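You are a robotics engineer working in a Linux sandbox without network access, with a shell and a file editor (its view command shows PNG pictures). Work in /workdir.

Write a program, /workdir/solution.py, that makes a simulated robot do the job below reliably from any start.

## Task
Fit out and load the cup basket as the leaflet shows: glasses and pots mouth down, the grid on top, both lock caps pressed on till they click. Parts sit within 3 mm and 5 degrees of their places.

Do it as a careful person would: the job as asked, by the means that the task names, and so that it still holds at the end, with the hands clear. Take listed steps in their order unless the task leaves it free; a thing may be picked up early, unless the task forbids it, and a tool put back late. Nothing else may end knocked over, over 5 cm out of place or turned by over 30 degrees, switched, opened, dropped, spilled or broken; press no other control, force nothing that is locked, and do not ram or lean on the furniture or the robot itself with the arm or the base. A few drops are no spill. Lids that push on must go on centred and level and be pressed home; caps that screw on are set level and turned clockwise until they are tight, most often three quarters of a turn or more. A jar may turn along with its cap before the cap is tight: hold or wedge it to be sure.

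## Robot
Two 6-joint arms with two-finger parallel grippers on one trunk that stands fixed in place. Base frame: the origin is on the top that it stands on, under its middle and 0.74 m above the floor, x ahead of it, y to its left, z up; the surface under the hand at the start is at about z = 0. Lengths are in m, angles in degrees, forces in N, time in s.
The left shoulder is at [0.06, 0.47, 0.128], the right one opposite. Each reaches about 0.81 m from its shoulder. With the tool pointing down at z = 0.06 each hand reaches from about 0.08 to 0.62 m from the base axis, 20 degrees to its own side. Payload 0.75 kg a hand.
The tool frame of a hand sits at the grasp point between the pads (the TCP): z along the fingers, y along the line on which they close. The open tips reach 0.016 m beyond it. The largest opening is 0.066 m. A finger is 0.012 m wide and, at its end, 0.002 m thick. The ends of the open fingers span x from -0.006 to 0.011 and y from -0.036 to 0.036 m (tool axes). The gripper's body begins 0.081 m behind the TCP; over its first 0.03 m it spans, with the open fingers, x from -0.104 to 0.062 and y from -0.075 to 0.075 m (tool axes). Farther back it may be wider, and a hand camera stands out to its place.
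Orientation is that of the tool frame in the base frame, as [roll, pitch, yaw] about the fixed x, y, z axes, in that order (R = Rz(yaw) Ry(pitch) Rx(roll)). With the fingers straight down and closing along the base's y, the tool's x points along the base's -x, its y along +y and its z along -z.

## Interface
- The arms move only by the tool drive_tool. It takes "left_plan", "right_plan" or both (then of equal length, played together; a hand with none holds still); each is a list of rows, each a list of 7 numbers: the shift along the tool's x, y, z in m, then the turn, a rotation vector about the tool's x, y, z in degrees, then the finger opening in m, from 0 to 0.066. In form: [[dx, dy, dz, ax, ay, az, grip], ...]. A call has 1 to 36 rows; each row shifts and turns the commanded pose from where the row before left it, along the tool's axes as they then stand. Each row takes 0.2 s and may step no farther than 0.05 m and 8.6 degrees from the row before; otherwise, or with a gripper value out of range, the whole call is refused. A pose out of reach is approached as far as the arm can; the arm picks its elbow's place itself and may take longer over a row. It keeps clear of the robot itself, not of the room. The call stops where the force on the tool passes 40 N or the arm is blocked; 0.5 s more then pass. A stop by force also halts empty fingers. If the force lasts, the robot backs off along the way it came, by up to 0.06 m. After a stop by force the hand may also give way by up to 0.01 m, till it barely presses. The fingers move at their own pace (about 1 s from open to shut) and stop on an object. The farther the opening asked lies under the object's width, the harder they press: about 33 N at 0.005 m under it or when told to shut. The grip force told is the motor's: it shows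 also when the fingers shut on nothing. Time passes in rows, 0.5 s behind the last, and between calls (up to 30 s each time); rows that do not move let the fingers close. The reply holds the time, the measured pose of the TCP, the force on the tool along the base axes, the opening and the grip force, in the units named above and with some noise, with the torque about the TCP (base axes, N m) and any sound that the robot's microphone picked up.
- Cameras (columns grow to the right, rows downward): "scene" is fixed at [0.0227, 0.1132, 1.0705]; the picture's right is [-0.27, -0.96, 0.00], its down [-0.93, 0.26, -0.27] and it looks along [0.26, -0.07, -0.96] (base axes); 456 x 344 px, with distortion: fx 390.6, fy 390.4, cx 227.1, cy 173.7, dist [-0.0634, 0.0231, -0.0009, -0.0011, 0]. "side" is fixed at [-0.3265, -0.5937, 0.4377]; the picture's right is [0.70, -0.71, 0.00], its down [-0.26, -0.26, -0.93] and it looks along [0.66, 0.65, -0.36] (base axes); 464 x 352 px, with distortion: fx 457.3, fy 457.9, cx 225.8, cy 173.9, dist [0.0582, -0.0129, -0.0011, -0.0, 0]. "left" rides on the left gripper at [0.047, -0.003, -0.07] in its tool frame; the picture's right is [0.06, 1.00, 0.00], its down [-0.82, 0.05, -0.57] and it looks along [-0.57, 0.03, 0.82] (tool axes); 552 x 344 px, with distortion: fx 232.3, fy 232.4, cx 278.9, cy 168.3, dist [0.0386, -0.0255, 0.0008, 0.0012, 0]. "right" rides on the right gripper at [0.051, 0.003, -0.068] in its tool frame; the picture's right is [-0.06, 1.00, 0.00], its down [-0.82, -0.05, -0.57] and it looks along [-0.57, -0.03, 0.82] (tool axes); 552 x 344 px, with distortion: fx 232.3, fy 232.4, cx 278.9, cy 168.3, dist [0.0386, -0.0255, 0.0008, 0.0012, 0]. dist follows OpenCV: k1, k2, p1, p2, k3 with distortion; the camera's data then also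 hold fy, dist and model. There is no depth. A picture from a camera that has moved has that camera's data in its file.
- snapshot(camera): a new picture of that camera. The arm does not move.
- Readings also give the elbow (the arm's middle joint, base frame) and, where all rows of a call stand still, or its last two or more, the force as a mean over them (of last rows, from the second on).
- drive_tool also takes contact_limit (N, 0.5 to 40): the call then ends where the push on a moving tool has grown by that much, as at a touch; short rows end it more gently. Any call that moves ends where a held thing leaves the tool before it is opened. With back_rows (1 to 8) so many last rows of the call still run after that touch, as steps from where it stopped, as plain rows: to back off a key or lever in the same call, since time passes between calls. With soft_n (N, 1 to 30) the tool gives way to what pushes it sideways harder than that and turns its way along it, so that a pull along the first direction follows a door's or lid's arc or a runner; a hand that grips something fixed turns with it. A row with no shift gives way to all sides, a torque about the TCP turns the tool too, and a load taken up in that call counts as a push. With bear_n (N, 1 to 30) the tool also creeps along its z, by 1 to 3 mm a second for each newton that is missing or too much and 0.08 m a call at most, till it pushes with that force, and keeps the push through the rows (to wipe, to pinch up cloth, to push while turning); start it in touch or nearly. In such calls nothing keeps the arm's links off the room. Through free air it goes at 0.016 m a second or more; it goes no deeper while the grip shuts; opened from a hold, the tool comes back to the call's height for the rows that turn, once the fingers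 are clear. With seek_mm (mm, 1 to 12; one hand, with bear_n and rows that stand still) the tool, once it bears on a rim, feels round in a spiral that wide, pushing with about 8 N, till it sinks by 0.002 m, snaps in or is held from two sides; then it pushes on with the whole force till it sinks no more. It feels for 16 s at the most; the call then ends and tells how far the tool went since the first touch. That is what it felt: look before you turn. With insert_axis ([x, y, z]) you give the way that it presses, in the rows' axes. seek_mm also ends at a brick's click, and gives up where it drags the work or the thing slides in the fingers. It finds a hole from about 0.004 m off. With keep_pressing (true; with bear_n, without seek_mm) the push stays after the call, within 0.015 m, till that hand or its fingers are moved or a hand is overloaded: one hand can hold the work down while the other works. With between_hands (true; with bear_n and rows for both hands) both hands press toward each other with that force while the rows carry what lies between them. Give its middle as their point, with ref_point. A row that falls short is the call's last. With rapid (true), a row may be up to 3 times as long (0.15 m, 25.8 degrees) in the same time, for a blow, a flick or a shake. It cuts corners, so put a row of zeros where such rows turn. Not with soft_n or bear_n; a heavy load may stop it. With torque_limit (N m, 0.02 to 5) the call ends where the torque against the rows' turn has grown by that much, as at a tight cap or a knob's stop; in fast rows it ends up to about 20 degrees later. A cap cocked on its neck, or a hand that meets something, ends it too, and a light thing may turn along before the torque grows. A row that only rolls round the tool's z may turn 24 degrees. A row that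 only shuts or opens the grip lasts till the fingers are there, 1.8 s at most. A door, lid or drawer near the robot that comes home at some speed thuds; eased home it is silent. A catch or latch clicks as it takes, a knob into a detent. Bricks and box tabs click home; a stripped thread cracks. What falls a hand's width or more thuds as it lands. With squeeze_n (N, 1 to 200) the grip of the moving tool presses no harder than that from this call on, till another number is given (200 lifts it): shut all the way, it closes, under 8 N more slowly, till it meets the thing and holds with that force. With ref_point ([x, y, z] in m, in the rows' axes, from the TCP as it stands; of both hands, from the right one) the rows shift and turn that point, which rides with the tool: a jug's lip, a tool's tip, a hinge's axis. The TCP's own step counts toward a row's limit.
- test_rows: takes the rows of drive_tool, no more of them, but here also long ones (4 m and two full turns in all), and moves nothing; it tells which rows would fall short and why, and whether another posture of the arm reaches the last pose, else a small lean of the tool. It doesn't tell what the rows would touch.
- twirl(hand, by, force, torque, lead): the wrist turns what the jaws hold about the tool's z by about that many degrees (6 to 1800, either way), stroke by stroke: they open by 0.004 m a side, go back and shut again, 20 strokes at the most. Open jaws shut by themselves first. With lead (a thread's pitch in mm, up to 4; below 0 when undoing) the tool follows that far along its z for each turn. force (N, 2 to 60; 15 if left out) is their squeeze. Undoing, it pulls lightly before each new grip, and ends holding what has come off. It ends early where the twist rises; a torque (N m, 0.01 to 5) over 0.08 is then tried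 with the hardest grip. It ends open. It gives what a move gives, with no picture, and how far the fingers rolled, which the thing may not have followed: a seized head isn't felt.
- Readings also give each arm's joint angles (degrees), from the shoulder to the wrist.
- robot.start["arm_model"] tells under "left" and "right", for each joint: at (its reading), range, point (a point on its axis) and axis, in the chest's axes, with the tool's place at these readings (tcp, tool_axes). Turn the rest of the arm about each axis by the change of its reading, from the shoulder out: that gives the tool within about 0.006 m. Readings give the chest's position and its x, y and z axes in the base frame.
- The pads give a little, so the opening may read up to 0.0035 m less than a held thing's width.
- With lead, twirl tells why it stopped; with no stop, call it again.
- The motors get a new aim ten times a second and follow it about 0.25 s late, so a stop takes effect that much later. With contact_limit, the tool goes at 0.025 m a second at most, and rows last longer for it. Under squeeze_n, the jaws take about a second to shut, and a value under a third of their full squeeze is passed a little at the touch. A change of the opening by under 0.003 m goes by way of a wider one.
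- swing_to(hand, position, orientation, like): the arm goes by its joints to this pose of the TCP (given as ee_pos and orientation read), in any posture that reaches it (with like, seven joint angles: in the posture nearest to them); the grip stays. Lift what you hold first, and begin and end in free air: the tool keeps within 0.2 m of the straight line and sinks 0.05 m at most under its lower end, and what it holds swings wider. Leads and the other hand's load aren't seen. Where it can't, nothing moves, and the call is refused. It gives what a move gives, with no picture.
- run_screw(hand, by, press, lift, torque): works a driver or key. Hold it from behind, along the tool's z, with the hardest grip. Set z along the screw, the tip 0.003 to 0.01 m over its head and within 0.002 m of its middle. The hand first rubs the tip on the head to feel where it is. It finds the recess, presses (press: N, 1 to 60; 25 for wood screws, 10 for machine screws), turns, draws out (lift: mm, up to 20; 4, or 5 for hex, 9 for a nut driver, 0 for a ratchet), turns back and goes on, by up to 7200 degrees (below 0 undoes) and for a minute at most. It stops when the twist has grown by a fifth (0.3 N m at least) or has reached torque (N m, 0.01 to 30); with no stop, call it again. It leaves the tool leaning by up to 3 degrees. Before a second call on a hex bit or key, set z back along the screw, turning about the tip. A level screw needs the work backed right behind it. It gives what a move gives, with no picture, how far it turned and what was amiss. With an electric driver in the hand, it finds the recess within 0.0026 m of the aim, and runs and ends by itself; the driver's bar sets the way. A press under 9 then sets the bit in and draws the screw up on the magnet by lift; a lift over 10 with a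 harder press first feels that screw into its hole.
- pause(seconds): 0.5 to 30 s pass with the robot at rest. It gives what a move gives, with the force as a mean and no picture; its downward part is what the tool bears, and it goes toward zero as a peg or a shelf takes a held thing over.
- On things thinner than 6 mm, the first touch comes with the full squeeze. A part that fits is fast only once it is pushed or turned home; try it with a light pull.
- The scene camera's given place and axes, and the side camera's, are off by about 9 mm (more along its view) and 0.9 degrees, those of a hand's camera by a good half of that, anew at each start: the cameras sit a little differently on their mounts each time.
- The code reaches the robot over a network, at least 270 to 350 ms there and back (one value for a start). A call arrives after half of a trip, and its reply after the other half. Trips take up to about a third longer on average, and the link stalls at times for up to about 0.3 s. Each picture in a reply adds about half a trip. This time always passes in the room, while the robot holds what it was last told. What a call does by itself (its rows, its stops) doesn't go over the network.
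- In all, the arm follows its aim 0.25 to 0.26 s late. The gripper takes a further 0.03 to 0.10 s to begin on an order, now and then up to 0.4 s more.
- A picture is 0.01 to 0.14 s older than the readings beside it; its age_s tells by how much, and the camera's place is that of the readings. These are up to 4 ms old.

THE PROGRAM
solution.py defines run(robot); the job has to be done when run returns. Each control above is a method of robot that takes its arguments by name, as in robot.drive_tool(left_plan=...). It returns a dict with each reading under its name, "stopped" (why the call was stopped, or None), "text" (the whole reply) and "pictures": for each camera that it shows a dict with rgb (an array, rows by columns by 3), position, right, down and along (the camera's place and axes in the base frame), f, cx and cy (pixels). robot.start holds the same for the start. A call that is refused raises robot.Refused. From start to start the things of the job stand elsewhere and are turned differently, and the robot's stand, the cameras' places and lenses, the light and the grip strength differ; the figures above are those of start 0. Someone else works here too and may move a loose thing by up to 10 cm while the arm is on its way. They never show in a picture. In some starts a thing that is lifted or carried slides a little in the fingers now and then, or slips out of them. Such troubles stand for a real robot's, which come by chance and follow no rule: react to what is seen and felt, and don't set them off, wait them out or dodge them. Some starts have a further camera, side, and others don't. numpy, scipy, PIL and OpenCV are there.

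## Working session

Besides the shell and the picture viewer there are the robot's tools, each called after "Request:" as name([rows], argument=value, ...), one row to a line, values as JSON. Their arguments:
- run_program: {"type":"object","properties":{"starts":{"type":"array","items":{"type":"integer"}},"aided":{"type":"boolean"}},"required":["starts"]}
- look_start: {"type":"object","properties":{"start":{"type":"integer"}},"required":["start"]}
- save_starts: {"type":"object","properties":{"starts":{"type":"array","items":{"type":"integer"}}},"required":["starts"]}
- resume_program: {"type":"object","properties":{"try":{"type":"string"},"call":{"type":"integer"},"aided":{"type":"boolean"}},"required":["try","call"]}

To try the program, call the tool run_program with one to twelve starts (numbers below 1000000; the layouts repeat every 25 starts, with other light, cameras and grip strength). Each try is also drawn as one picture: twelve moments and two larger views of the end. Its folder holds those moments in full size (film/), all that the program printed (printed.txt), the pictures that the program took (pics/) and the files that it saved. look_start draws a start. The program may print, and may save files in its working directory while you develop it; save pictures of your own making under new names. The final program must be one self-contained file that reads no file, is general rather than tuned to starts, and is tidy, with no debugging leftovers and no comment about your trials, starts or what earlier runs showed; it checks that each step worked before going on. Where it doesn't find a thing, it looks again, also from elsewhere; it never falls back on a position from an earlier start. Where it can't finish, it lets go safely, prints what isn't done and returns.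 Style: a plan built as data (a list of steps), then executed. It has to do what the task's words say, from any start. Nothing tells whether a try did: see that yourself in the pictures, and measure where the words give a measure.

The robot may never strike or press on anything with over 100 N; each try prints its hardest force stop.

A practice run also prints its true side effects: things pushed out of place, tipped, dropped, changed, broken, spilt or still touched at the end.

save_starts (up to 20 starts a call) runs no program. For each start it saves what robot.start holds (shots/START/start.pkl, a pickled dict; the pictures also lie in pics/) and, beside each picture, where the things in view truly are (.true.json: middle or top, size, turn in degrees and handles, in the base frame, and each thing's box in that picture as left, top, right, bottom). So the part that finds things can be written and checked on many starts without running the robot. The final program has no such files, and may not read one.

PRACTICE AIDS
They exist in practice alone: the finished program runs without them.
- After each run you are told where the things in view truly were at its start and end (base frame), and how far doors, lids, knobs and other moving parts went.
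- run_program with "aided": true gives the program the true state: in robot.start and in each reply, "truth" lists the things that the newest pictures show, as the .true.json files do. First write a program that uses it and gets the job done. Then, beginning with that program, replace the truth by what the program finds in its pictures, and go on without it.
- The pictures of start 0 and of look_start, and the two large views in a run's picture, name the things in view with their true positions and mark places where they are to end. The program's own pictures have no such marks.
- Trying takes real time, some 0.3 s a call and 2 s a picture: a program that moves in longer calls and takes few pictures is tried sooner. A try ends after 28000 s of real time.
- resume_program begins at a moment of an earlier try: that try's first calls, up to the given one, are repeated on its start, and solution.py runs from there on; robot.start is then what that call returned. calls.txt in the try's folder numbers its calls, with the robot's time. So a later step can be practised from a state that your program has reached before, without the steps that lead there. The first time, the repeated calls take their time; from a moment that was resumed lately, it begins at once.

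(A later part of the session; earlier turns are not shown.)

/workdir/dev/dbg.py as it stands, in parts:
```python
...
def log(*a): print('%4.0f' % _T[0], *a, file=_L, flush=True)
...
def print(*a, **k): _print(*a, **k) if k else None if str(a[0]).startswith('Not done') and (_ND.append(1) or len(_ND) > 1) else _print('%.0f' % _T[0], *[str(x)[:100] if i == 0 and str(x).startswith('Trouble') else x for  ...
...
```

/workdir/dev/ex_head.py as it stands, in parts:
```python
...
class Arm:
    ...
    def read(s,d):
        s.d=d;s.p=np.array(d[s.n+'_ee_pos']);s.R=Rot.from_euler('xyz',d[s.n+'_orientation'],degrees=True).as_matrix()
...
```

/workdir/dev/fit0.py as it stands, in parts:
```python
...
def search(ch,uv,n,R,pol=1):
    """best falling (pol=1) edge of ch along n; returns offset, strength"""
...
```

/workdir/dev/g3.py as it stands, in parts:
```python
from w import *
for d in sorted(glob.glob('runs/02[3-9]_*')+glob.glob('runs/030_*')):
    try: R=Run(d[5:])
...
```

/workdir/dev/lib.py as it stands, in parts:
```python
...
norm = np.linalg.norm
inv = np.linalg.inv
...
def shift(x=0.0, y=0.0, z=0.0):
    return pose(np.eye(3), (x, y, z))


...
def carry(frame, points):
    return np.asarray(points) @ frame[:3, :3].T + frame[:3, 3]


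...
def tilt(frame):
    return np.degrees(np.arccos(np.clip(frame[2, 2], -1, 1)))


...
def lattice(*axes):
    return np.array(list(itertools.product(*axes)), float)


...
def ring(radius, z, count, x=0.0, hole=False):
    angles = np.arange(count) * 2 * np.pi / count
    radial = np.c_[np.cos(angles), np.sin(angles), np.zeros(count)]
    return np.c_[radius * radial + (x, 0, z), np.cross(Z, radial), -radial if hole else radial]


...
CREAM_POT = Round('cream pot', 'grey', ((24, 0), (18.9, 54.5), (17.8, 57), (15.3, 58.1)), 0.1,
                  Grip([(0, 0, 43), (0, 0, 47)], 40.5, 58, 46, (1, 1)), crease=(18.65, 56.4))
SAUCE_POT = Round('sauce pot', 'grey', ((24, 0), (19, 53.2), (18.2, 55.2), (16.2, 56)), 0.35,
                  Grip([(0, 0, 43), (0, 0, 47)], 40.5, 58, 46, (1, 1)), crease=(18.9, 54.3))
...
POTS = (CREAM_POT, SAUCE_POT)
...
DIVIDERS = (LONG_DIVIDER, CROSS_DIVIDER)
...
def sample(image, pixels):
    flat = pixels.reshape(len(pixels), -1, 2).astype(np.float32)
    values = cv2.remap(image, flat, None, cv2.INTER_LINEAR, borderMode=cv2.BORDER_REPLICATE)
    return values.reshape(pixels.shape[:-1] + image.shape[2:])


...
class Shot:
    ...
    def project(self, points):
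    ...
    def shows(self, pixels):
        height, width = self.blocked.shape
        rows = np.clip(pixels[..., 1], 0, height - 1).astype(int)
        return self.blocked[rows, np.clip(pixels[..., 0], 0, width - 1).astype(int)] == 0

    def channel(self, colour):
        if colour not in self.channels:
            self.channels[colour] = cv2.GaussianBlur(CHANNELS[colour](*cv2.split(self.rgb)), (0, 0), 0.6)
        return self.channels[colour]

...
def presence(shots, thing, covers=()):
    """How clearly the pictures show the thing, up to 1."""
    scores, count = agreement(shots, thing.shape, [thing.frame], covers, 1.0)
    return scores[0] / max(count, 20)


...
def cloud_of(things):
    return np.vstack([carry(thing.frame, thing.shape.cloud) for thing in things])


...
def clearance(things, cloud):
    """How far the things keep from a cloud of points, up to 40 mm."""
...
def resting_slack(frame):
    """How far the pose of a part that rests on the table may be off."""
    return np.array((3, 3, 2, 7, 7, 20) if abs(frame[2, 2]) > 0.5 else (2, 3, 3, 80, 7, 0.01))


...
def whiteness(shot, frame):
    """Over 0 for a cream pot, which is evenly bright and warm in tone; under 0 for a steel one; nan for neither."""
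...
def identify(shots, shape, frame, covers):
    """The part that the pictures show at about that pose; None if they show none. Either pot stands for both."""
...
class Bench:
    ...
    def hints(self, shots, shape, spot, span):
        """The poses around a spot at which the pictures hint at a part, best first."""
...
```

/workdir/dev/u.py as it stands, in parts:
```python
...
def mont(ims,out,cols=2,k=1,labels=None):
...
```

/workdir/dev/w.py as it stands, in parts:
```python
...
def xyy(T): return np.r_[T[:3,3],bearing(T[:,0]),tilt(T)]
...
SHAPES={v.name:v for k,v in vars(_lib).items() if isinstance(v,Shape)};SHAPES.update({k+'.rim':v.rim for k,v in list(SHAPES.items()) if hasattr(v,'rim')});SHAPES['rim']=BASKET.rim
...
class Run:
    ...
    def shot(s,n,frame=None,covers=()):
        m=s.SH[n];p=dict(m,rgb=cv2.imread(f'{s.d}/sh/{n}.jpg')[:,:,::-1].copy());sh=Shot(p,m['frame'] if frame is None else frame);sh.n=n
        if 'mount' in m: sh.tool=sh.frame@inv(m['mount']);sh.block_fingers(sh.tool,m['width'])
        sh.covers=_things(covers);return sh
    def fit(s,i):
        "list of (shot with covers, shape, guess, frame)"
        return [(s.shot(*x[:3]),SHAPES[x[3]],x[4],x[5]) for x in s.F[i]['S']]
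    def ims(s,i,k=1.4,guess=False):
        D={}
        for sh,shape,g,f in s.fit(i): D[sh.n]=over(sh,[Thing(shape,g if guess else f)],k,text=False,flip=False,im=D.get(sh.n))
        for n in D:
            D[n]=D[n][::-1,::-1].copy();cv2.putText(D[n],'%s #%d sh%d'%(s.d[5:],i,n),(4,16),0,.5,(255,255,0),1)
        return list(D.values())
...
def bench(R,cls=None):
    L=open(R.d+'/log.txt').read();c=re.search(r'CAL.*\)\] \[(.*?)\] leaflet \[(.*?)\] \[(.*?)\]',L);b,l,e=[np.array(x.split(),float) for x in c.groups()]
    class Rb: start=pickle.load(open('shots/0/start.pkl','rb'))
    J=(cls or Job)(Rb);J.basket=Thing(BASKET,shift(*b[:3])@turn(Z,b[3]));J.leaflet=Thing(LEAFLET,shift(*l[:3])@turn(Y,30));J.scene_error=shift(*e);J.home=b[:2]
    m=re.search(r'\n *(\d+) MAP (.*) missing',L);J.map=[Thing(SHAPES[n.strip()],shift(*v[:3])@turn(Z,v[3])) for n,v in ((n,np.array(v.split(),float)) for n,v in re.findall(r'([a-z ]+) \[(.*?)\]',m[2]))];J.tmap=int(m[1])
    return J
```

View /workdir/v/a.png

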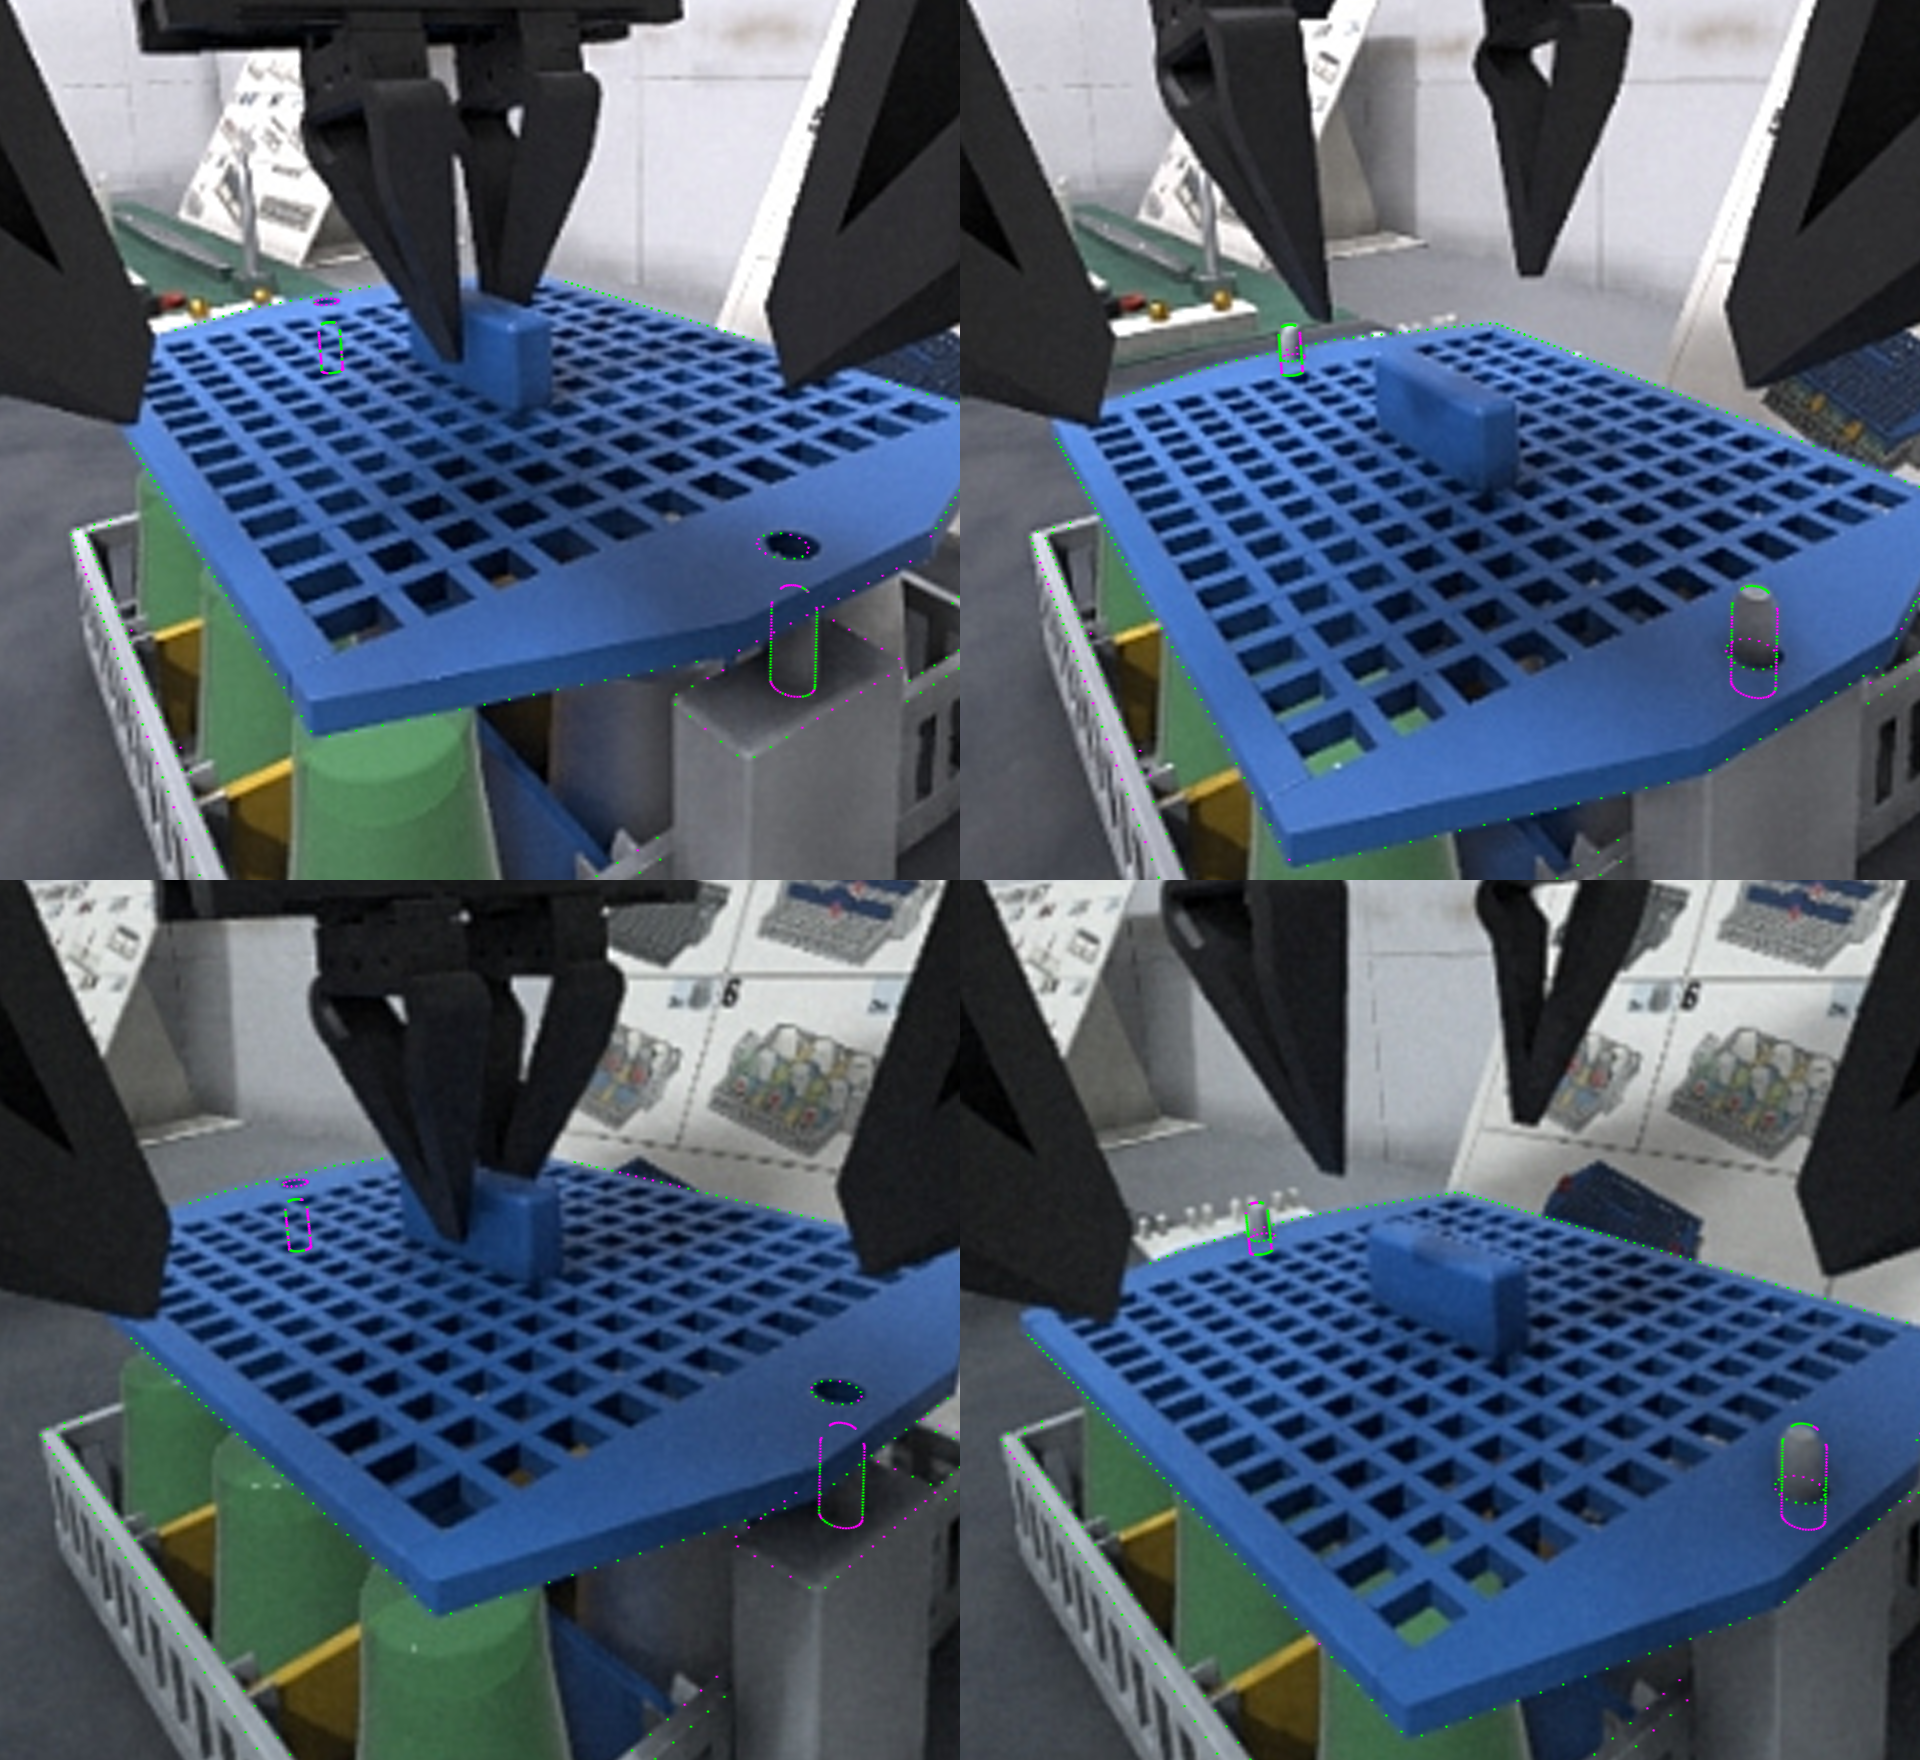

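```bash
cd /workdir && cp -r src dev/src_v4 && cat dev/ed.py && grep -n "DROP\|DETECT\|TROUBLE\|RELAY\|MAP" runs/030_start31/log.txt | cut -c1-220 | tail -22; echo; grep -n "DROP\|TROUBLE\|RELAY\|MAP" runs/030_start28/log.txt | cut -c1-200 | head -12; ls runs/030_start28
```

```text
def sub(f,*pairs):
    import glob
    p=glob.glob(f'/workdir/src/{f}_*.py')[0] if len(f)==1 else f;s=open(p).read()
    for a,b in zip(pairs[::2],pairs[1::2]):
        if isinstance(a,tuple):
            assert s.count(a[0])==1,(s.count(a[0]),a[0]);i=s.index(a[0]);j=s.index(a[1],i+1);s=s[:i]+b+s[j:]
        else:
            assert s.count(a)==1,(s.count(a),a);s=s.replace(a,b)
    open(p,'w').write(s)
522: 636 DROP sauce pot [ 223.6 -292.4  117.5]
523: 636 TROUBLE test drop sauce pot
531: 650 DETECT [121, 122] [ 223.6 -292.4] lock cap [105.  11.  -0.   0.   0.] 0.82; lock cap [ 371. -245.    2.   -0.    0.] 0.81; sauce pot [ 158. -291.   23.   15.   95.] 0.42 missing []
632: 756 TROUBLE a sauce pot does not sit right
728: 853 RELAY right [189.8 -40.2  25.9]
759: 897 RELAY right [170.  60.   2.]
840: 995 DROP shot glass [ 324.  -358.2  161.2]
841: 995 TROUBLE test drop shot glass
848:1007 DETECT [177, 178] [ 324.  -358.2] lock cap [ 370. -246.    3.   -0.    0.] 0.82; lock cap [105.  11.  -0.   0.   0.] 0.82 missing []
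1227:1314 DROP lock cap [108.   11.9  49.2]
1228:1314 TROUBLE test drop lock cap
1236:1332 DETECT [252, 253] [108.   11.9] lock cap [ 370. -246.    3.   -0.    0.] 0.82; lock cap [ 96.  -1.  11. -58.  90.] 0.78 missing []
1309:1407 TROUBLE the lock cap rests otherwise than it seemed
1335:1449 RELAY right [170. -30.   2.]
1420:1533 TROUBLE the lock cap does not go in
1486:1582 TROUBLE the lock cap does not go in
1545:1624 TROUBLE the lock cap does not go in
1613:1670 TROUBLE the lock cap does not go in
1676:1715 TROUBLE the lock cap does not go in
1732:1752 TROUBLE the lock cap does not go in
1802:1800 TROUBLE the lock cap does not go in
1805:1806 RELAY right [170.   0.   2.]

69:  96 MAP cream pot [ 453. -133.    1.    0.] 0.92; cream pot [ 273. -331.    0.    0.] 0.84; lock cap [ 113. -158.   -2.    0.] 0.80; shot glass [ 356. -315.    1.   -0.] 0.65; shot glass [ 471. -2
303: 345 DROP cream pot [ 274.5 -114.1  144.1]
304: 345 TROUBLE test drop cream pot
321: 379 TROUBLE a cream pot is not made out in its place
449: 892 MAP cream pot [ 275. -328.    2.    0.] 0.78; sauce pot [272.  74.   1.   0.] 0.29; cream pot [ 455. -135.    1.   -0.] 0.81; sauce pot [ 570. -278.   -1.    0.] 0.33; sauce pot [ 366. -147. 
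587:1028 TROUBLE no cream pot is found
600:1044 TROUBLE a cream pot is not made out in its place
727:1577 MAP sauce pot [ 570. -279.   -2.    0.] 0.35; sauce pot [ 295. -206.    1.   -0.] 0.46; sauce pot [ 366. -147.    2.    0.] 0.46; lock cap [162. 101.   1.   0.] 0.70; lock cap [ 110. -162.   
729:1577 TROUBLE no cream pot is found
740:1603 TROUBLE a cream pot is not made out in its place
867:2139 MAP sauce pot [ 570. -278.   -1.    0.] 0.33; sauce pot [ 366. -148.    2.    0.] 0.46; sauce pot [ 295. -207.    1.   -0.] 0.45; lock cap [162. 101.   1.   0.] 0.59; shot glass [176. -31.   
869:2139 TROUBLE no cream pot is found
calls.txt
film
film.png
fits.pkl
log.txt
pics
printed.txt
sh
solution.py
```

```bash
cd /workdir && sed -n '304,325p' runs/030_start28/log.txt | cut -c1-260 | grep -v "track_mesh\|creep"; sed -n 449p runs/030_start28/log.txt | cut -c1-900; sed -n '1290,1375p' runs/030_start31/log.txt | grep "grasp\|pick\|RELAY\|measure" | cut -c1-170; ls runs/030_start28/film
```

```text
 345 TROUBLE test drop cream pot
 346    go right [ 280.  -428.8  228.1] [ 10. 104. 104.   0.  91.  10.]
 351    go left [302.  138.5 273.6] [-54.  76.  67.  -0.  88.   0.]
 354     fit#210 sight_basket basket.rim[79] 268/291 
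 354    go left [280.  429.  228.1] [-10. 104. 104.   0.  91. -10.]
 358    go right [ 261.6 -141.   280.4] [ 58.  69.  56.  -0. 108.  -0.]
 361    go right [ 156.7 -166.8  246.6] [ 82.  94.  93. -17.  81.  61.]
 364 DETECT [80, 81] [ 274.5 -114.1] lock cap [ 113. -158.   -2.    0.    0.] 0.80; lock cap [161. 103.  -1.  -0.   0.] 0.62 missing ['cream pot']
 364    go right [317.7 -29.1 215.1] [60. 62. 61.  0. 72. -0.]
 376    go left [291.8 153.4 197.8] [-54.  89. 100.  -0.  52.   0.]
 379     fit#286 sight_basket basket.rim[83] 243/264 
 379     fit#287 check basket[82] 623/697 cream pot[82] 10/34 cream pot[83] 39/68 [ 0.5 -0.2  0.1  0.2 -4.9 -4.1  1.4 -0.3  0.6  2.6 -2.2  0. ]
 379     fit#288 check basket[82] 624/699 cream pot[82] 11/34 cream pot[83] 26/67 [ 0.5 -0.2  0.  -0.1 -4.1 -4.7  0.2  0.2  0.  -9.3  9.4  0.1]
 379     presence cream pot 0.18
 379 TROUBLE a cream pot is not made out in its place
 379    go left [280.  429.  228.1] [-10. 104. 104.   0.  91. -10.]
 383    go right [ 280.  -428.8  228.1] [ 10. 104. 104.   0.  91.  10.]
 387    go right [ 306.6 -195.5  280.4] [ 48.  73.  61.  -0. 106.  -0.]
 392    go right [ 198.8 -201.8  246.6] [ 73.  97.  96. -17.  82.  62.]
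 892 MAP cream pot [ 275. -328.    2.    0.] 0.78; sauce pot [272.  74.   1.   0.] 0.29; cream pot [ 455. -135.    1.   -0.] 0.81; sauce pot [ 570. -278.   -1.    0.] 0.33; sauce pot [ 366. -147.    2.    0.] 0.49; sauce pot [ 295. -206.    1.   -0.] 0.41; shot glass [176. -31.   2.  -0.] 0.78; lock cap [161. 101.   3.  -0.] 0.56; lock cap [162. 101.  -1.   0.] 0.69; lock cap [ 110. -161.   -0.    0.] 0.44; shot glass [ 473. -216.   -1.    0.] 0.54; shot glass [ 359. -315.    1.   -0.] 0.40; grid [250. 318.   3.  81.] 0.99 missing ['cream pot']
1400   pick right lock cap [ 96.   -1.1  11.1 -58.4  90. ] lean 140 at [ 0.   0.  11.6] cost 31.1
1404     fit#914 grasp lock cap[264] 87/92 [ 0.7  0.2 -0.2 22.2  3.3  0. ]
1407     fit#915 grasp lock cap[264] 85/92 lock cap[265] 47/92 [ -1.4   0.3  -3.  -20.4   1.1  -0. ]
1407     fit#916 grasp lock cap[265] 44/92 [-0.1  0.1  0.  -0.6 -0.  -0. ]
1429   pick right lock cap [ 88.   10.4  11.1 121.3  89.9] lean 45 at [ 0.   0.  14.3] cost 37.0
1436     fit#932 grasp lock cap[267] 53/60 [-1.5 -0.8 -1.2  0.2  0.9  0. ]
1439     fit#933 grasp lock cap[267] 49/60 lock cap[268] 46/60 [  1.4  -0.4   3.  -14.    3.4  -0. ]
1439     fit#934 grasp lock cap[268] 46/60 [-0.   0.1 -0.1 -1.2  0.  -0. ]
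1449 RELAY right [170. -30.   2.]
1459     fit#947 measure_load lock cap[269] 28/32 [-0.2  0.2  3.3 -1.5 -1.2  0. ]
1459     fit#948 measure_load lock cap[269] 23/35 [-0.4 -0.1 -0.  -1.3  0.7 -0. ]
1481   pick right lock cap [170. -30.   2.  -0.   0.] lean 10 at [ 0.  0. 11.] cost 15.1
1486     fit#949 grasp lock cap[270] 51/60 [-2.7  0.8  3.9  0.4  1.9 -0. ]
1489     fit#950 grasp lock cap[270] 50/60 lock cap[271] 48/60 [ 0.   0.3 -0.1  0.2  1.7 -0. ]
1489     fit#951 grasp lock cap[271] 51/60 [ 0.   0.  -0.1 -0.  -0.   0. ]
1502     fit#967 measure_load covered basket[272] 169/185 lock cap[272] 31/41 lock cap[273] 43/51 [ 0.7  0.4  0.5  4.9 -0.1 -2.2  1.6 -0.1 -3.  -0.6 -2.1  0. ]
1502     fit#968 measure_load covered basket[272] 174/188 lock cap[272] 31/41 lock cap[273] 42/52 [ 0.7  0.4  0.5  5.  -0.1 -2.2  0.1 -0.1 -0.  -0.8 -2.1  0. ]
00_0s.png
01_57s.png
02_130s.png
03_207s.png
04_323s.png
05_492s.png
06_766s.png
07_954s.png
08_1179s.png
09_1462s.png
10_2003s.png
11_2234s.png
```

```bash
cd /workdir && cat > dev/tmp.py <<'E'
from w import *
R=Run('030_start31');ims=[]
for i,j in ((914,0),(915,1),(932,0),(934,0),(949,0),(951,0)):
    sh,shape,g,f=R.fit(i)[j];c=sh.project(carry(f,(0,0,9))).astype(int)
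    ims.append(cv2.resize(np.pad(sh.picture['rgb'],((40,40),(40,40),(0,0)))[c[1]:c[1]+80,c[0]:c[0]+80][::-1,::-1],(276,276),interpolation=cv2.INTER_CUBIC))
a=np.hstack(ims)
R=Run('030_start28')
b=np.hstack([cv2.resize(R.shot(n).picture['rgb'][::-1,::-1],None,fx=1.5,fy=1.5) for n in (80,83)])
cv2.imwrite('v/a.png',np.vstack([a,b])[:,:,::-1])
E
./py dev/tmp.py
```

```text
(no output)
```

View /workdir/v/a.png

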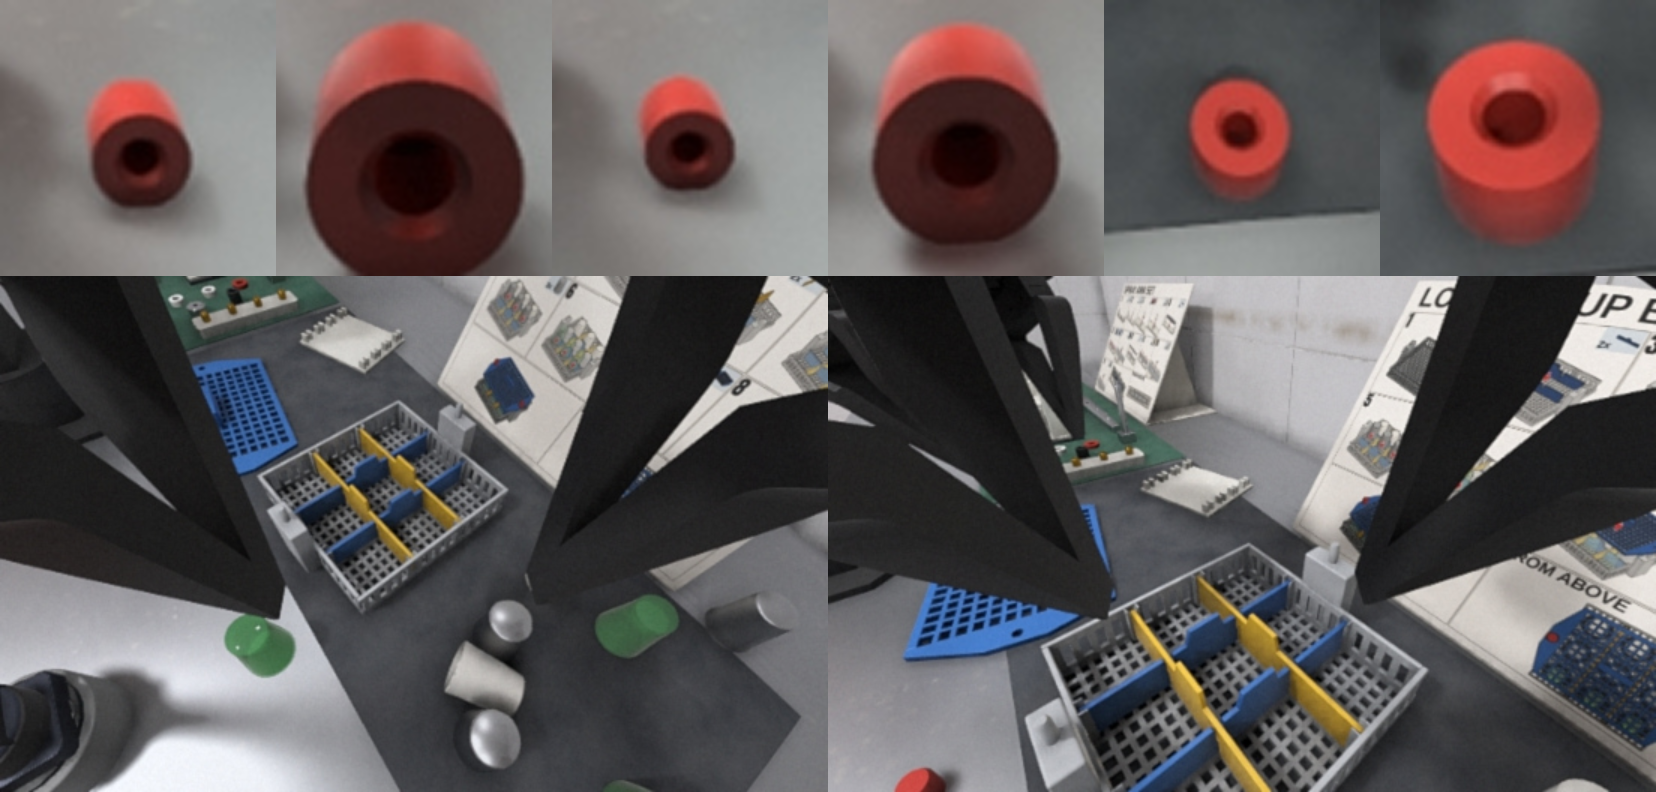

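```bash
cd /workdir && cat runs/*/log.txt | grep -o "pick [a-z]* [a-z ]*\[" | cut -d' ' -f3- | sort | uniq -c; grep -H "STOP\|slipped" runs/*/log.txt | cut -c6-200 | grep -i "slip\|left the\|leave\|lost" | head -20
cat > dev/tmp.py <<'E'
from w import *
R=Run('030_start28');J=bench(R);J.loose=[t for t in J.map if t.shape not in DIVIDERS];J.last_fall=shift(274,-114)
print([(t.shape.name,t.frame[:2,3]) for t in J.loose if t.shape in POTS])
J.loose=[t for t in J.loose if not(t.shape is CREAM_POT and min(norm(t.frame[:2,3]-p) for p in ((453,-133),(273,-331)))>9)]
J.basket.frame=R.F[286]['S'][0][5]
shots=[R.shot(80),R.shot(81)];t0=time.time()
fr=list(itertools.islice(J.hints(shots,SAUCE_POT,np.array([274,-114.]),200),60));print(time.time()-t0)
for f in fr[:25]:
    t=identify(shots,SAUCE_POT,f,[J.basket]);print(xyy(f),t and (t.shape.name,round(t.quality,2),clearance(J.loose,np.vstack([cloud_of([t]),t.middle]))),[whiteness(s,f) for s in shots])
print(time.time()-t0)
E
./py dev/tmp.py
```

```text
     66 [
     38 basket [
    110 cream pot [
     69 cross divider [
     61 divider [
     54 divider[
     12 glass[
     26 grid [
     70 lock cap [
     70 long divider [
     24 pot [
     37 pot[
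     88 sauce pot [
     76 shot glass [
024_start8/log.txt: 851 STOP left stopped in row 8 (right hand): the held thing left the tool; the commanded pose is now the measured one [249.9 203.8 196.  125.3 137.1] [ 2.  -0.5  0.5] 65.8
024_start8/log.txt: 851 STOP right stopped in row 8 (right hand): the held thing left the tool; the commanded pose is now the measured one [ 371.8 -259.8  180.8 -145.4  160.7] [4.2 3.2 2.5] 0.0
025_start41/log.txt: 331 STOP left stopped in row 9 (right hand): the held thing left the tool; the commanded pose is now the measured one [316.5 258.4 185.4 101.6 137.5] [0.8 0.2 1. ] 65.8
025_start41/log.txt: 331 STOP right stopped in row 9 (right hand): the held thing left the tool; the commanded pose is now the measured one [ 213.3 -288.7  107.2 -135.1  159.5] [ 1.1 -1.3 -0.7] 0
026_start37/log.txt: 225 STOP left stopped in row 2 (right hand): the held thing left the tool; the commanded pose is now the measured one [ 279.6  430.6  228.4 -179.8  179.5] [0.6 0.1 1.1] 66.10
026_start37/log.txt: 225 STOP right stopped in row 2 (right hand): the held thing left the tool; the commanded pose is now the measured one [ 281.9 -228.9  109.1  -90.2  178.9] [2.8 2.7 0.7] 0.0
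030_start27/log.txt: 510 STOP left stopped in row 7 (right hand): the held thing left the tool; the commanded pose is now the measured one [307.7  42.5 190.1 135.4 144.9] [-0.9  2.5 -1.3] 65.6000
030_start27/log.txt: 510 STOP right stopped in row 7 (right hand): the held thing left the tool; the commanded pose is now the measured one [ 396.  -305.4  166.8 -136.9  155.1] [4.4 1.  0.6] 0.0
030_start27/log.txt: 619 STOP left stopped in row 9 (right hand): the held thing left the tool; the commanded pose is now the measured one [330.9  63.2 185.5 123.2 145.5] [-0.1  1.1  0.1] 65.6000
030_start27/log.txt: 619 STOP right stopped in row 9 (right hand): the held thing left the tool; the commanded pose is now the measured one [ 465.9 -231.6  101.8  149.9  169.4] [1.1 0.7 2. ] 0.0
030_start27/log.txt:1464 STOP left stopped in row 9 (left hand): the held thing left the tool; the commanded pose is now the measured one [265.9 221.7 153.6 156.9 157.4] [ 1.4 -2.7 -0.1] 0.0
030_start27/log.txt:1464 STOP right stopped in row 9 (left hand): the held thing left the tool; the commanded pose is now the measured one [ 312.2 -171.1  199.1 -129.8  144.7] [0.4 1.5 0.5] 65.60
[('cream pot', array([ 453., -133.])), ('cream pot', array([ 273., -331.])), ('sauce pot', array([ 363., -149.])), ('cream pot', array([ 275., -116.])), ('sauce pot', array([ 295., -201.])), ('sauce pot', array([ 570., -277.]))]
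4.1627819538116455
[ 295.11 -206.36    2.      0.      0.  ] ('sauce pot', np.float64(0.52), np.float64(-15.987936700141347)) [np.float64(-8.330590346674505), np.float64(-4.172385491820963)]
[ 310.14 -147.8    25.89  120.     95.37] ('cream pot', np.float64(0.55), np.float64(-5.028114876737732)) [np.float64(-0.44133736665882317), np.float64(0.9491634356172836)]
[173.73 -32.2    2.     0.     0.  ] None [nan, nan]
[ 363.72 -145.67    2.      0.      0.  ] ('sauce pot', np.float64(0.33), np.float64(-18.208501078056088)) [np.float64(-7.947999264109004), np.float64(-1.2723811334689978)]
[ 474.55 -214.27    2.      0.      0.  ] None [nan, nan]
[ 301.7  -154.89   25.89  135.     95.37] None [np.float64(-5.472264326757175), np.float64(0.17306196970467802)]
[ 328.74 -196.46   25.89  -75.     95.37] None [np.float64(2.3571069302456777), np.float64(-0.4481295358833508)]
[ 338.14 -196.3    25.89  -60.     95.37] None [np.float64(1.2918975742504624), np.float64(-1.435240166527051)]
[ 276.64 -330.38    2.      0.      0.  ] ('cream pot', np.float64(0.76), np.float64(-19.23730438264722)) [nan, np.float64(8.694433606890914)]
[ 451.82 -214.27   25.89  180.     95.37] None [nan, nan]
[ 318.86 -200.05   25.89  -90.     95.37] None [np.float64(0.06829223459280165), np.float64(-1.651573054790795)]
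[ 171.76  -53.97   25.89 -105.     95.37] None [nan, nan]
[ 165.    -48.53   25.89 -120.     95.37] None [nan, nan]
[ 390.76 -146.33   25.89   15.     95.37] None [np.float64(-18.890824715612773), np.float64(-12.434239996937315)]
[ 294.61 -163.33   25.89  150.     95.37] None [np.float64(-3.9876158950653853), np.float64(-2.5005780681468215)]
[ 351.85 -183.94   25.89  -45.     95.37] None [np.float64(-2.1636275142815924), np.float64(-5.1942613575509)]
[ 262.12 -315.86   25.89  135.     95.37] ('cream pot', np.float64(0.41), np.float64(-15.553964856018819)) [nan, np.float64(8.720785662971526)]
[ 283.23 -223.52   25.89 -135.     95.37] None [np.float64(-10.855239543985007), np.float64(-12.8065636144127)]
[161.56 -42.75  25.89 180.    95.37] None [nan, nan]
[ 272.39 -209.     25.89  180.     95.37] None [np.float64(-11.891757103406142), np.float64(-8.167658015440983)]
[ 257.67 -324.29   25.89  150.     95.37] None [nan, np.float64(9.783237137639675)]
[184.28 -54.92  25.89 -90.    95.37] None [nan, nan]
[ 276.14 -217.72   25.89 -150.     95.37] None [np.float64(-9.493365813926749), np.float64(-12.584253821379724)]
[ 335.5  -124.06   25.89   60.     95.37] None [np.float64(-13.139059103639841), np.float64(-11.590914320492084)]
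[180.03  78.63  25.89 180.    95.37] None [nan, np.float64(-13.981213304830463)]
4.450790166854858
```

```bash
cd /workdir && cat > dev/tmp.py <<'E'
from w import *
import collections
P=collections.defaultdict(list);Y_=collections.defaultdict(list)
for d in sorted(glob.glob('runs/02[4-9]_*')+glob.glob('runs/030_*')):
    L=open(d+'/log.txt').read()
    m=re.search(r'MAP (.*) missing',L)
    if m:
        for n,v in re.findall(r'([a-z ]+) \[(.*?)\]',m[1]): Y_[n.strip()].append(np.array(v.split(),float)[:2])
    try: R=Run(d[5:])
    except Exception: continue
    for i,f in enumerate(R.F):
        if f['who']=='grasp' and len(f['S'])==2 and isinstance(SHAPES[f['S'][0][3]],Round) and f['S'][0][3]!='lock cap':
            F=R.fit(i);shots=[x[0] for x in F];shape=F[0][1];fr=F[0][3]
            t=fit(shots,shape,fr,resting_slack(fr))
            P[shape.name].append((round(t.quality*presence(shots,t),2),round(t.quality,2),[round(float(whiteness(s,fr)),1) for s in shots] if shape in POTS else 0,round(tilt(fr)),d[5:],i))
for k,v in Y_.items(): print(k,np.min(v,0),np.max(v,0))
for k,v in P.items():
    print(k,len(v),np.percentile([x[0] for x in v],(10,50)))
    for x in sorted(v,key=lambda x:x[0])[:6]: print('   ',*x)
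    if 'pot' in k: print(np.nanpercentile([x[2] for x in v],(0,5,50,95,100),axis=0).T,np.isnan([x[2] for x in v]).sum(0))
E
./py dev/tmp.py; grep "pick" runs/030_start32/log.txt | tail -3
```

```text
1055   pick right shot glass [ 484.9 -306.7    2.2   45.     0.4] lean 0 at [ 0.  0. 46.] cost 10.2
1112   pick left grid [165.6 242.1   1.4 -31.3   1.6] lean 20 at [ 0.  0. 17.] cost 11.5
4334   pick left cream pot [416.6 439.3  21.3 180.   95.4] lean 92 at [ 0.   0.  37.8] cost 5.6Traceback (most recent call last):
  File "/workdir/dev/tmp.py", line 5, in <module>
    L=open(d+'/log.txt').read()
      ~~~~^^^^^^^^^^^^^^
FileNotFoundError: [Errno 2] No such file or directory: 'runs/028_start60/log.txt'
```

```bash
cd /workdir && sed -i "s|^    L=open(d+'/log.txt').read()|    if not os.path.exists(d+'/log.txt'): continue\n    L=open(d+'/log.txt').read()|" dev/tmp.py && ./py dev/tmp.py; grep -A12 "^4334   pick" runs/030_start32/log.txt | grep -v creep | cut -c1-150
```

```text
long divider [397. 189.] [547. 364.]
shot glass [ 137. -440.] [491. -16.]
cream pot [ 135. -386.] [ 499. -100.]
sauce pot [ 134. -421.] [570. -93.]
lock cap [  37. -346.] [460. 197.]
cross divider [452. 205.] [606. 386.]
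grid [125. 242.] [312. 349.]
cream pot 104 [0.44 0.71]
    0.21 0.44 [5.9, 9.4] 95 030_start32 3681
    0.22 0.5 [6.5, -14.5] 0 024_start14 351
    0.22 0.53 [6.8, -9.8] 3 030_start31 211
    0.32 0.48 [8.1, 1.8] 0 024_start3 316
    0.32 0.69 [5.3, 6.2] 0 024_start3 360
    0.39 0.67 [10.4, 4.4] 0 027_start37 440
[[ -8.2    0.82   6.9   10.48  13.7 ]
 [-14.5   -1.82   4.05   8.    12.5 ]] [0 0]
sauce pot 87 [0.3  0.44]
    0.06 0.29 [-6.7, -12.0] 0 024_start8 632
    0.13 0.39 [-8.0, -13.2] 0 024_start8 624
    0.16 0.47 [-6.5, -12.7] 0 024_start3 479
    0.17 0.45 [-4.4, -9.2] 1 030_start27 717
    0.25 0.53 [-6.8, -6.9] 0 024_start17 436
    0.26 0.51 [-7.2, -7.7] 0 024_start3 529
[[-11.1   -9.77  -5.7   -1.5    3.2 ]
 [-13.2   -9.14  -4.9   -0.75   1.  ]] [0 0]
shot glass 69 [0.46 0.58]
    0.36 0.51 0 0 024_start15 519
    0.4 0.59 0 0 024_start8 728
    0.4 0.65 0 96 030_start27 1049
    0.42 0.59 0 0 024_start8 776
    0.42 0.61 0 0 025_start6 502
    0.44 0.65 0 0 024_start6 761
4334   pick left cream pot [416.6 439.3  21.3 180.   95.4] lean 92 at [ 0.   0.  37.8] cost 5.6
4334    go left [465.2 463.9 147.3] [-1. 66. 78. -0. 82. -1.]
4377     fit#3680 grasp cream pot[590] 42/79 [-3.1  2.7 -1.  89.4 -0.3 -0. ]
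4377     presence cream pot 0.62
4380    settle left [-1.7 -1.  -1.4 -1.  -0.4  1.1] F [ 0.9 -0.4  1.7]
4380     fit#3681 grasp cream pot[590] 39/79 cream pot[591] 44/98 [ 0.1 -0.8 -0.  -0.5 -2.6  0. ]
4380     fit#3682 grasp cream pot[591] 39/98 [ 0.1  0.  -0.1 -1.2  0.  -0. ]
4380     presence cream pot 0.37
4382    settle left [-0.8 -0.9  0.4 -0.9 -1.3  0.3] F [ 3.7 -1.1 -2.1]
```

```bash
cd /workdir && cat > dev/tmp.py <<'E'
from w import *
def spot(shot,frame):
    scale=shot.picture['f']/norm(shot.eye-frame[:3,3])
    ticks=np.arange(-20,21)*scale
    pixels=np.stack(np.meshgrid(ticks,ticks),-1)+shot.project(carry(frame,9*Z))
    red=sample(shot.channel('red'),pixels)
    filled=cv2.morphologyEx(red,cv2.MORPH_CLOSE,cv2.getStructuringElement(cv2.MORPH_ELLIPSE,(13,13)))
    depth=(filled-cv2.blur(red,(3,3)))/(filled+15)
    depth=depth[10:-10,10:-10];pixels=pixels[10:-10,10:-10]
    i=np.unravel_index(depth.argmax(),depth.shape)
    return depth.max(),norm(pixels[i]-shot.project(carry(frame,2*Z)))/scale
rows=[]
for d in sorted(glob.glob('runs/02[3-9]_*')+glob.glob('runs/030_*')):
    try: R=Run(d[5:])
    except Exception: continue
    seen=set()
    for i,f in enumerate(R.F):
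        if f['S'][0][3]=='lock cap' and (f['who']=='grasp' and len(f['S'])==2 or f['who']=='identify' and f['S'][0][6]>.7*f['S'][0][7]>20):
            for sh,shape,g,fr in R.fit(i):
                key=(sh.n,round(fr[0,3]/60),round(fr[1,3]/60))
                if key in seen: continue
                seen.add(key)
                c=sh.project(carry(fr,9*Z))
                if not sh.shows(c[None])[0]: continue
                a,b=spot(sh,fr);sc=sh.picture['f']/norm(sh.eye-fr[:3,3]);t=np.linspace(-20,20,100)*sc
                im=sample(sh.picture['rgb'],np.stack(np.meshgrid(t,t),-1)+c)[::-1,::-1].copy();e=carry(inv(fr),sh.eye)
                cv2.putText(im,'%.2f %.0f'%(a,b),(2,12),0,.45,(255,255,0),1);cv2.putText(im,'%.0f %.1f'%(norm(e),e[2]/norm(e)),(2,96),0,.45,(0,255,255),1);rows.append((a,im))
rows.sort(key=lambda r:-r[0]);print(len(rows),np.round([r[0] for r in rows[::10]],2))
mont([r[1] for r in rows[:60]],'v/a.png',15)
E
./py dev/tmp.py
```

```text
240 [0.71 0.46 0.33 0.15 0.13 0.12 0.11 0.11 0.1  0.07 0.06 0.06 0.05 0.05 0.05 0.04 0.04 0.03 0.03 0.03 0.03 0.03 0.02 0.02]
```

View /workdir/v/a.png

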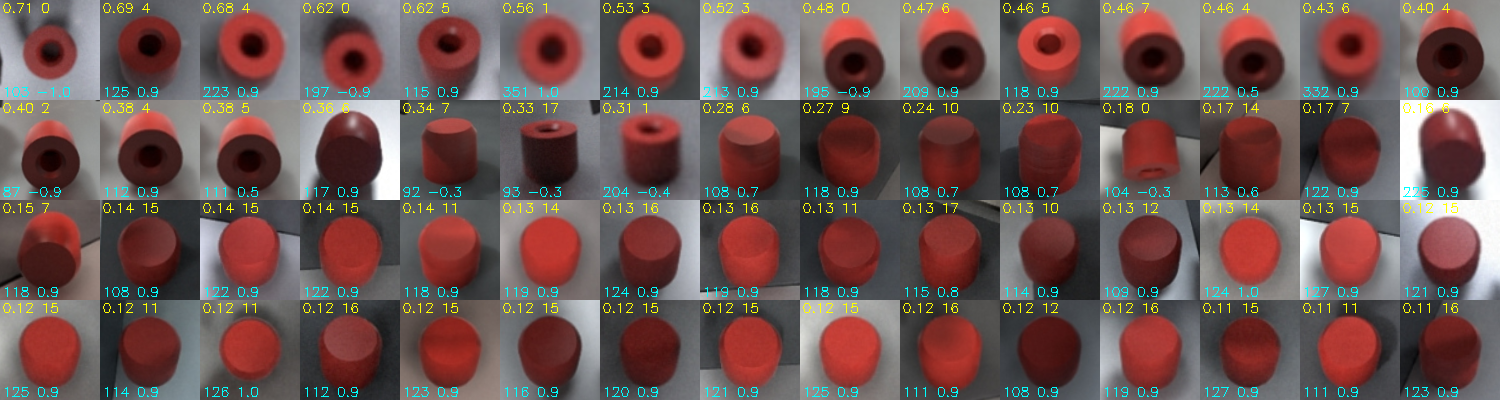

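```bash
cd /workdir && python3 - <<'E'
s=open('dev/tmp.py').read()
a=s.index("    scale=shot");b=s.index("rows=[]")
s=s[:a]+'''    scale=shot.picture['f']/norm(shot.eye-frame[:3,3])
    spots=shot.project(carry(frame,9*Z))+scale*lattice(range(-8,9),range(-8,9))[:,None]
    inner,outer=(sample(shot.channel('red'),spots+scale*ring(r,0,12)[:,:2]) for r in (1.5,6.5))
    return ((outer.min(1)-inner.mean(1))/(outer.min(1)+15)).max(),0
'''+s[b:]
open('dev/tmp.py','w').write(s.replace('rows[:60]','rows[:30]'))
E
./py dev/tmp.py
```

```text
240 [ 0.68  0.38  0.03  0.   -0.   -0.01 -0.01 -0.01 -0.01 -0.02 -0.02 -0.03 -0.03 -0.04 -0.04 -0.05 -0.06 -0.07 -0.08 -0.09 -0.11 -0.12 -0.14 -0.2 ]
```

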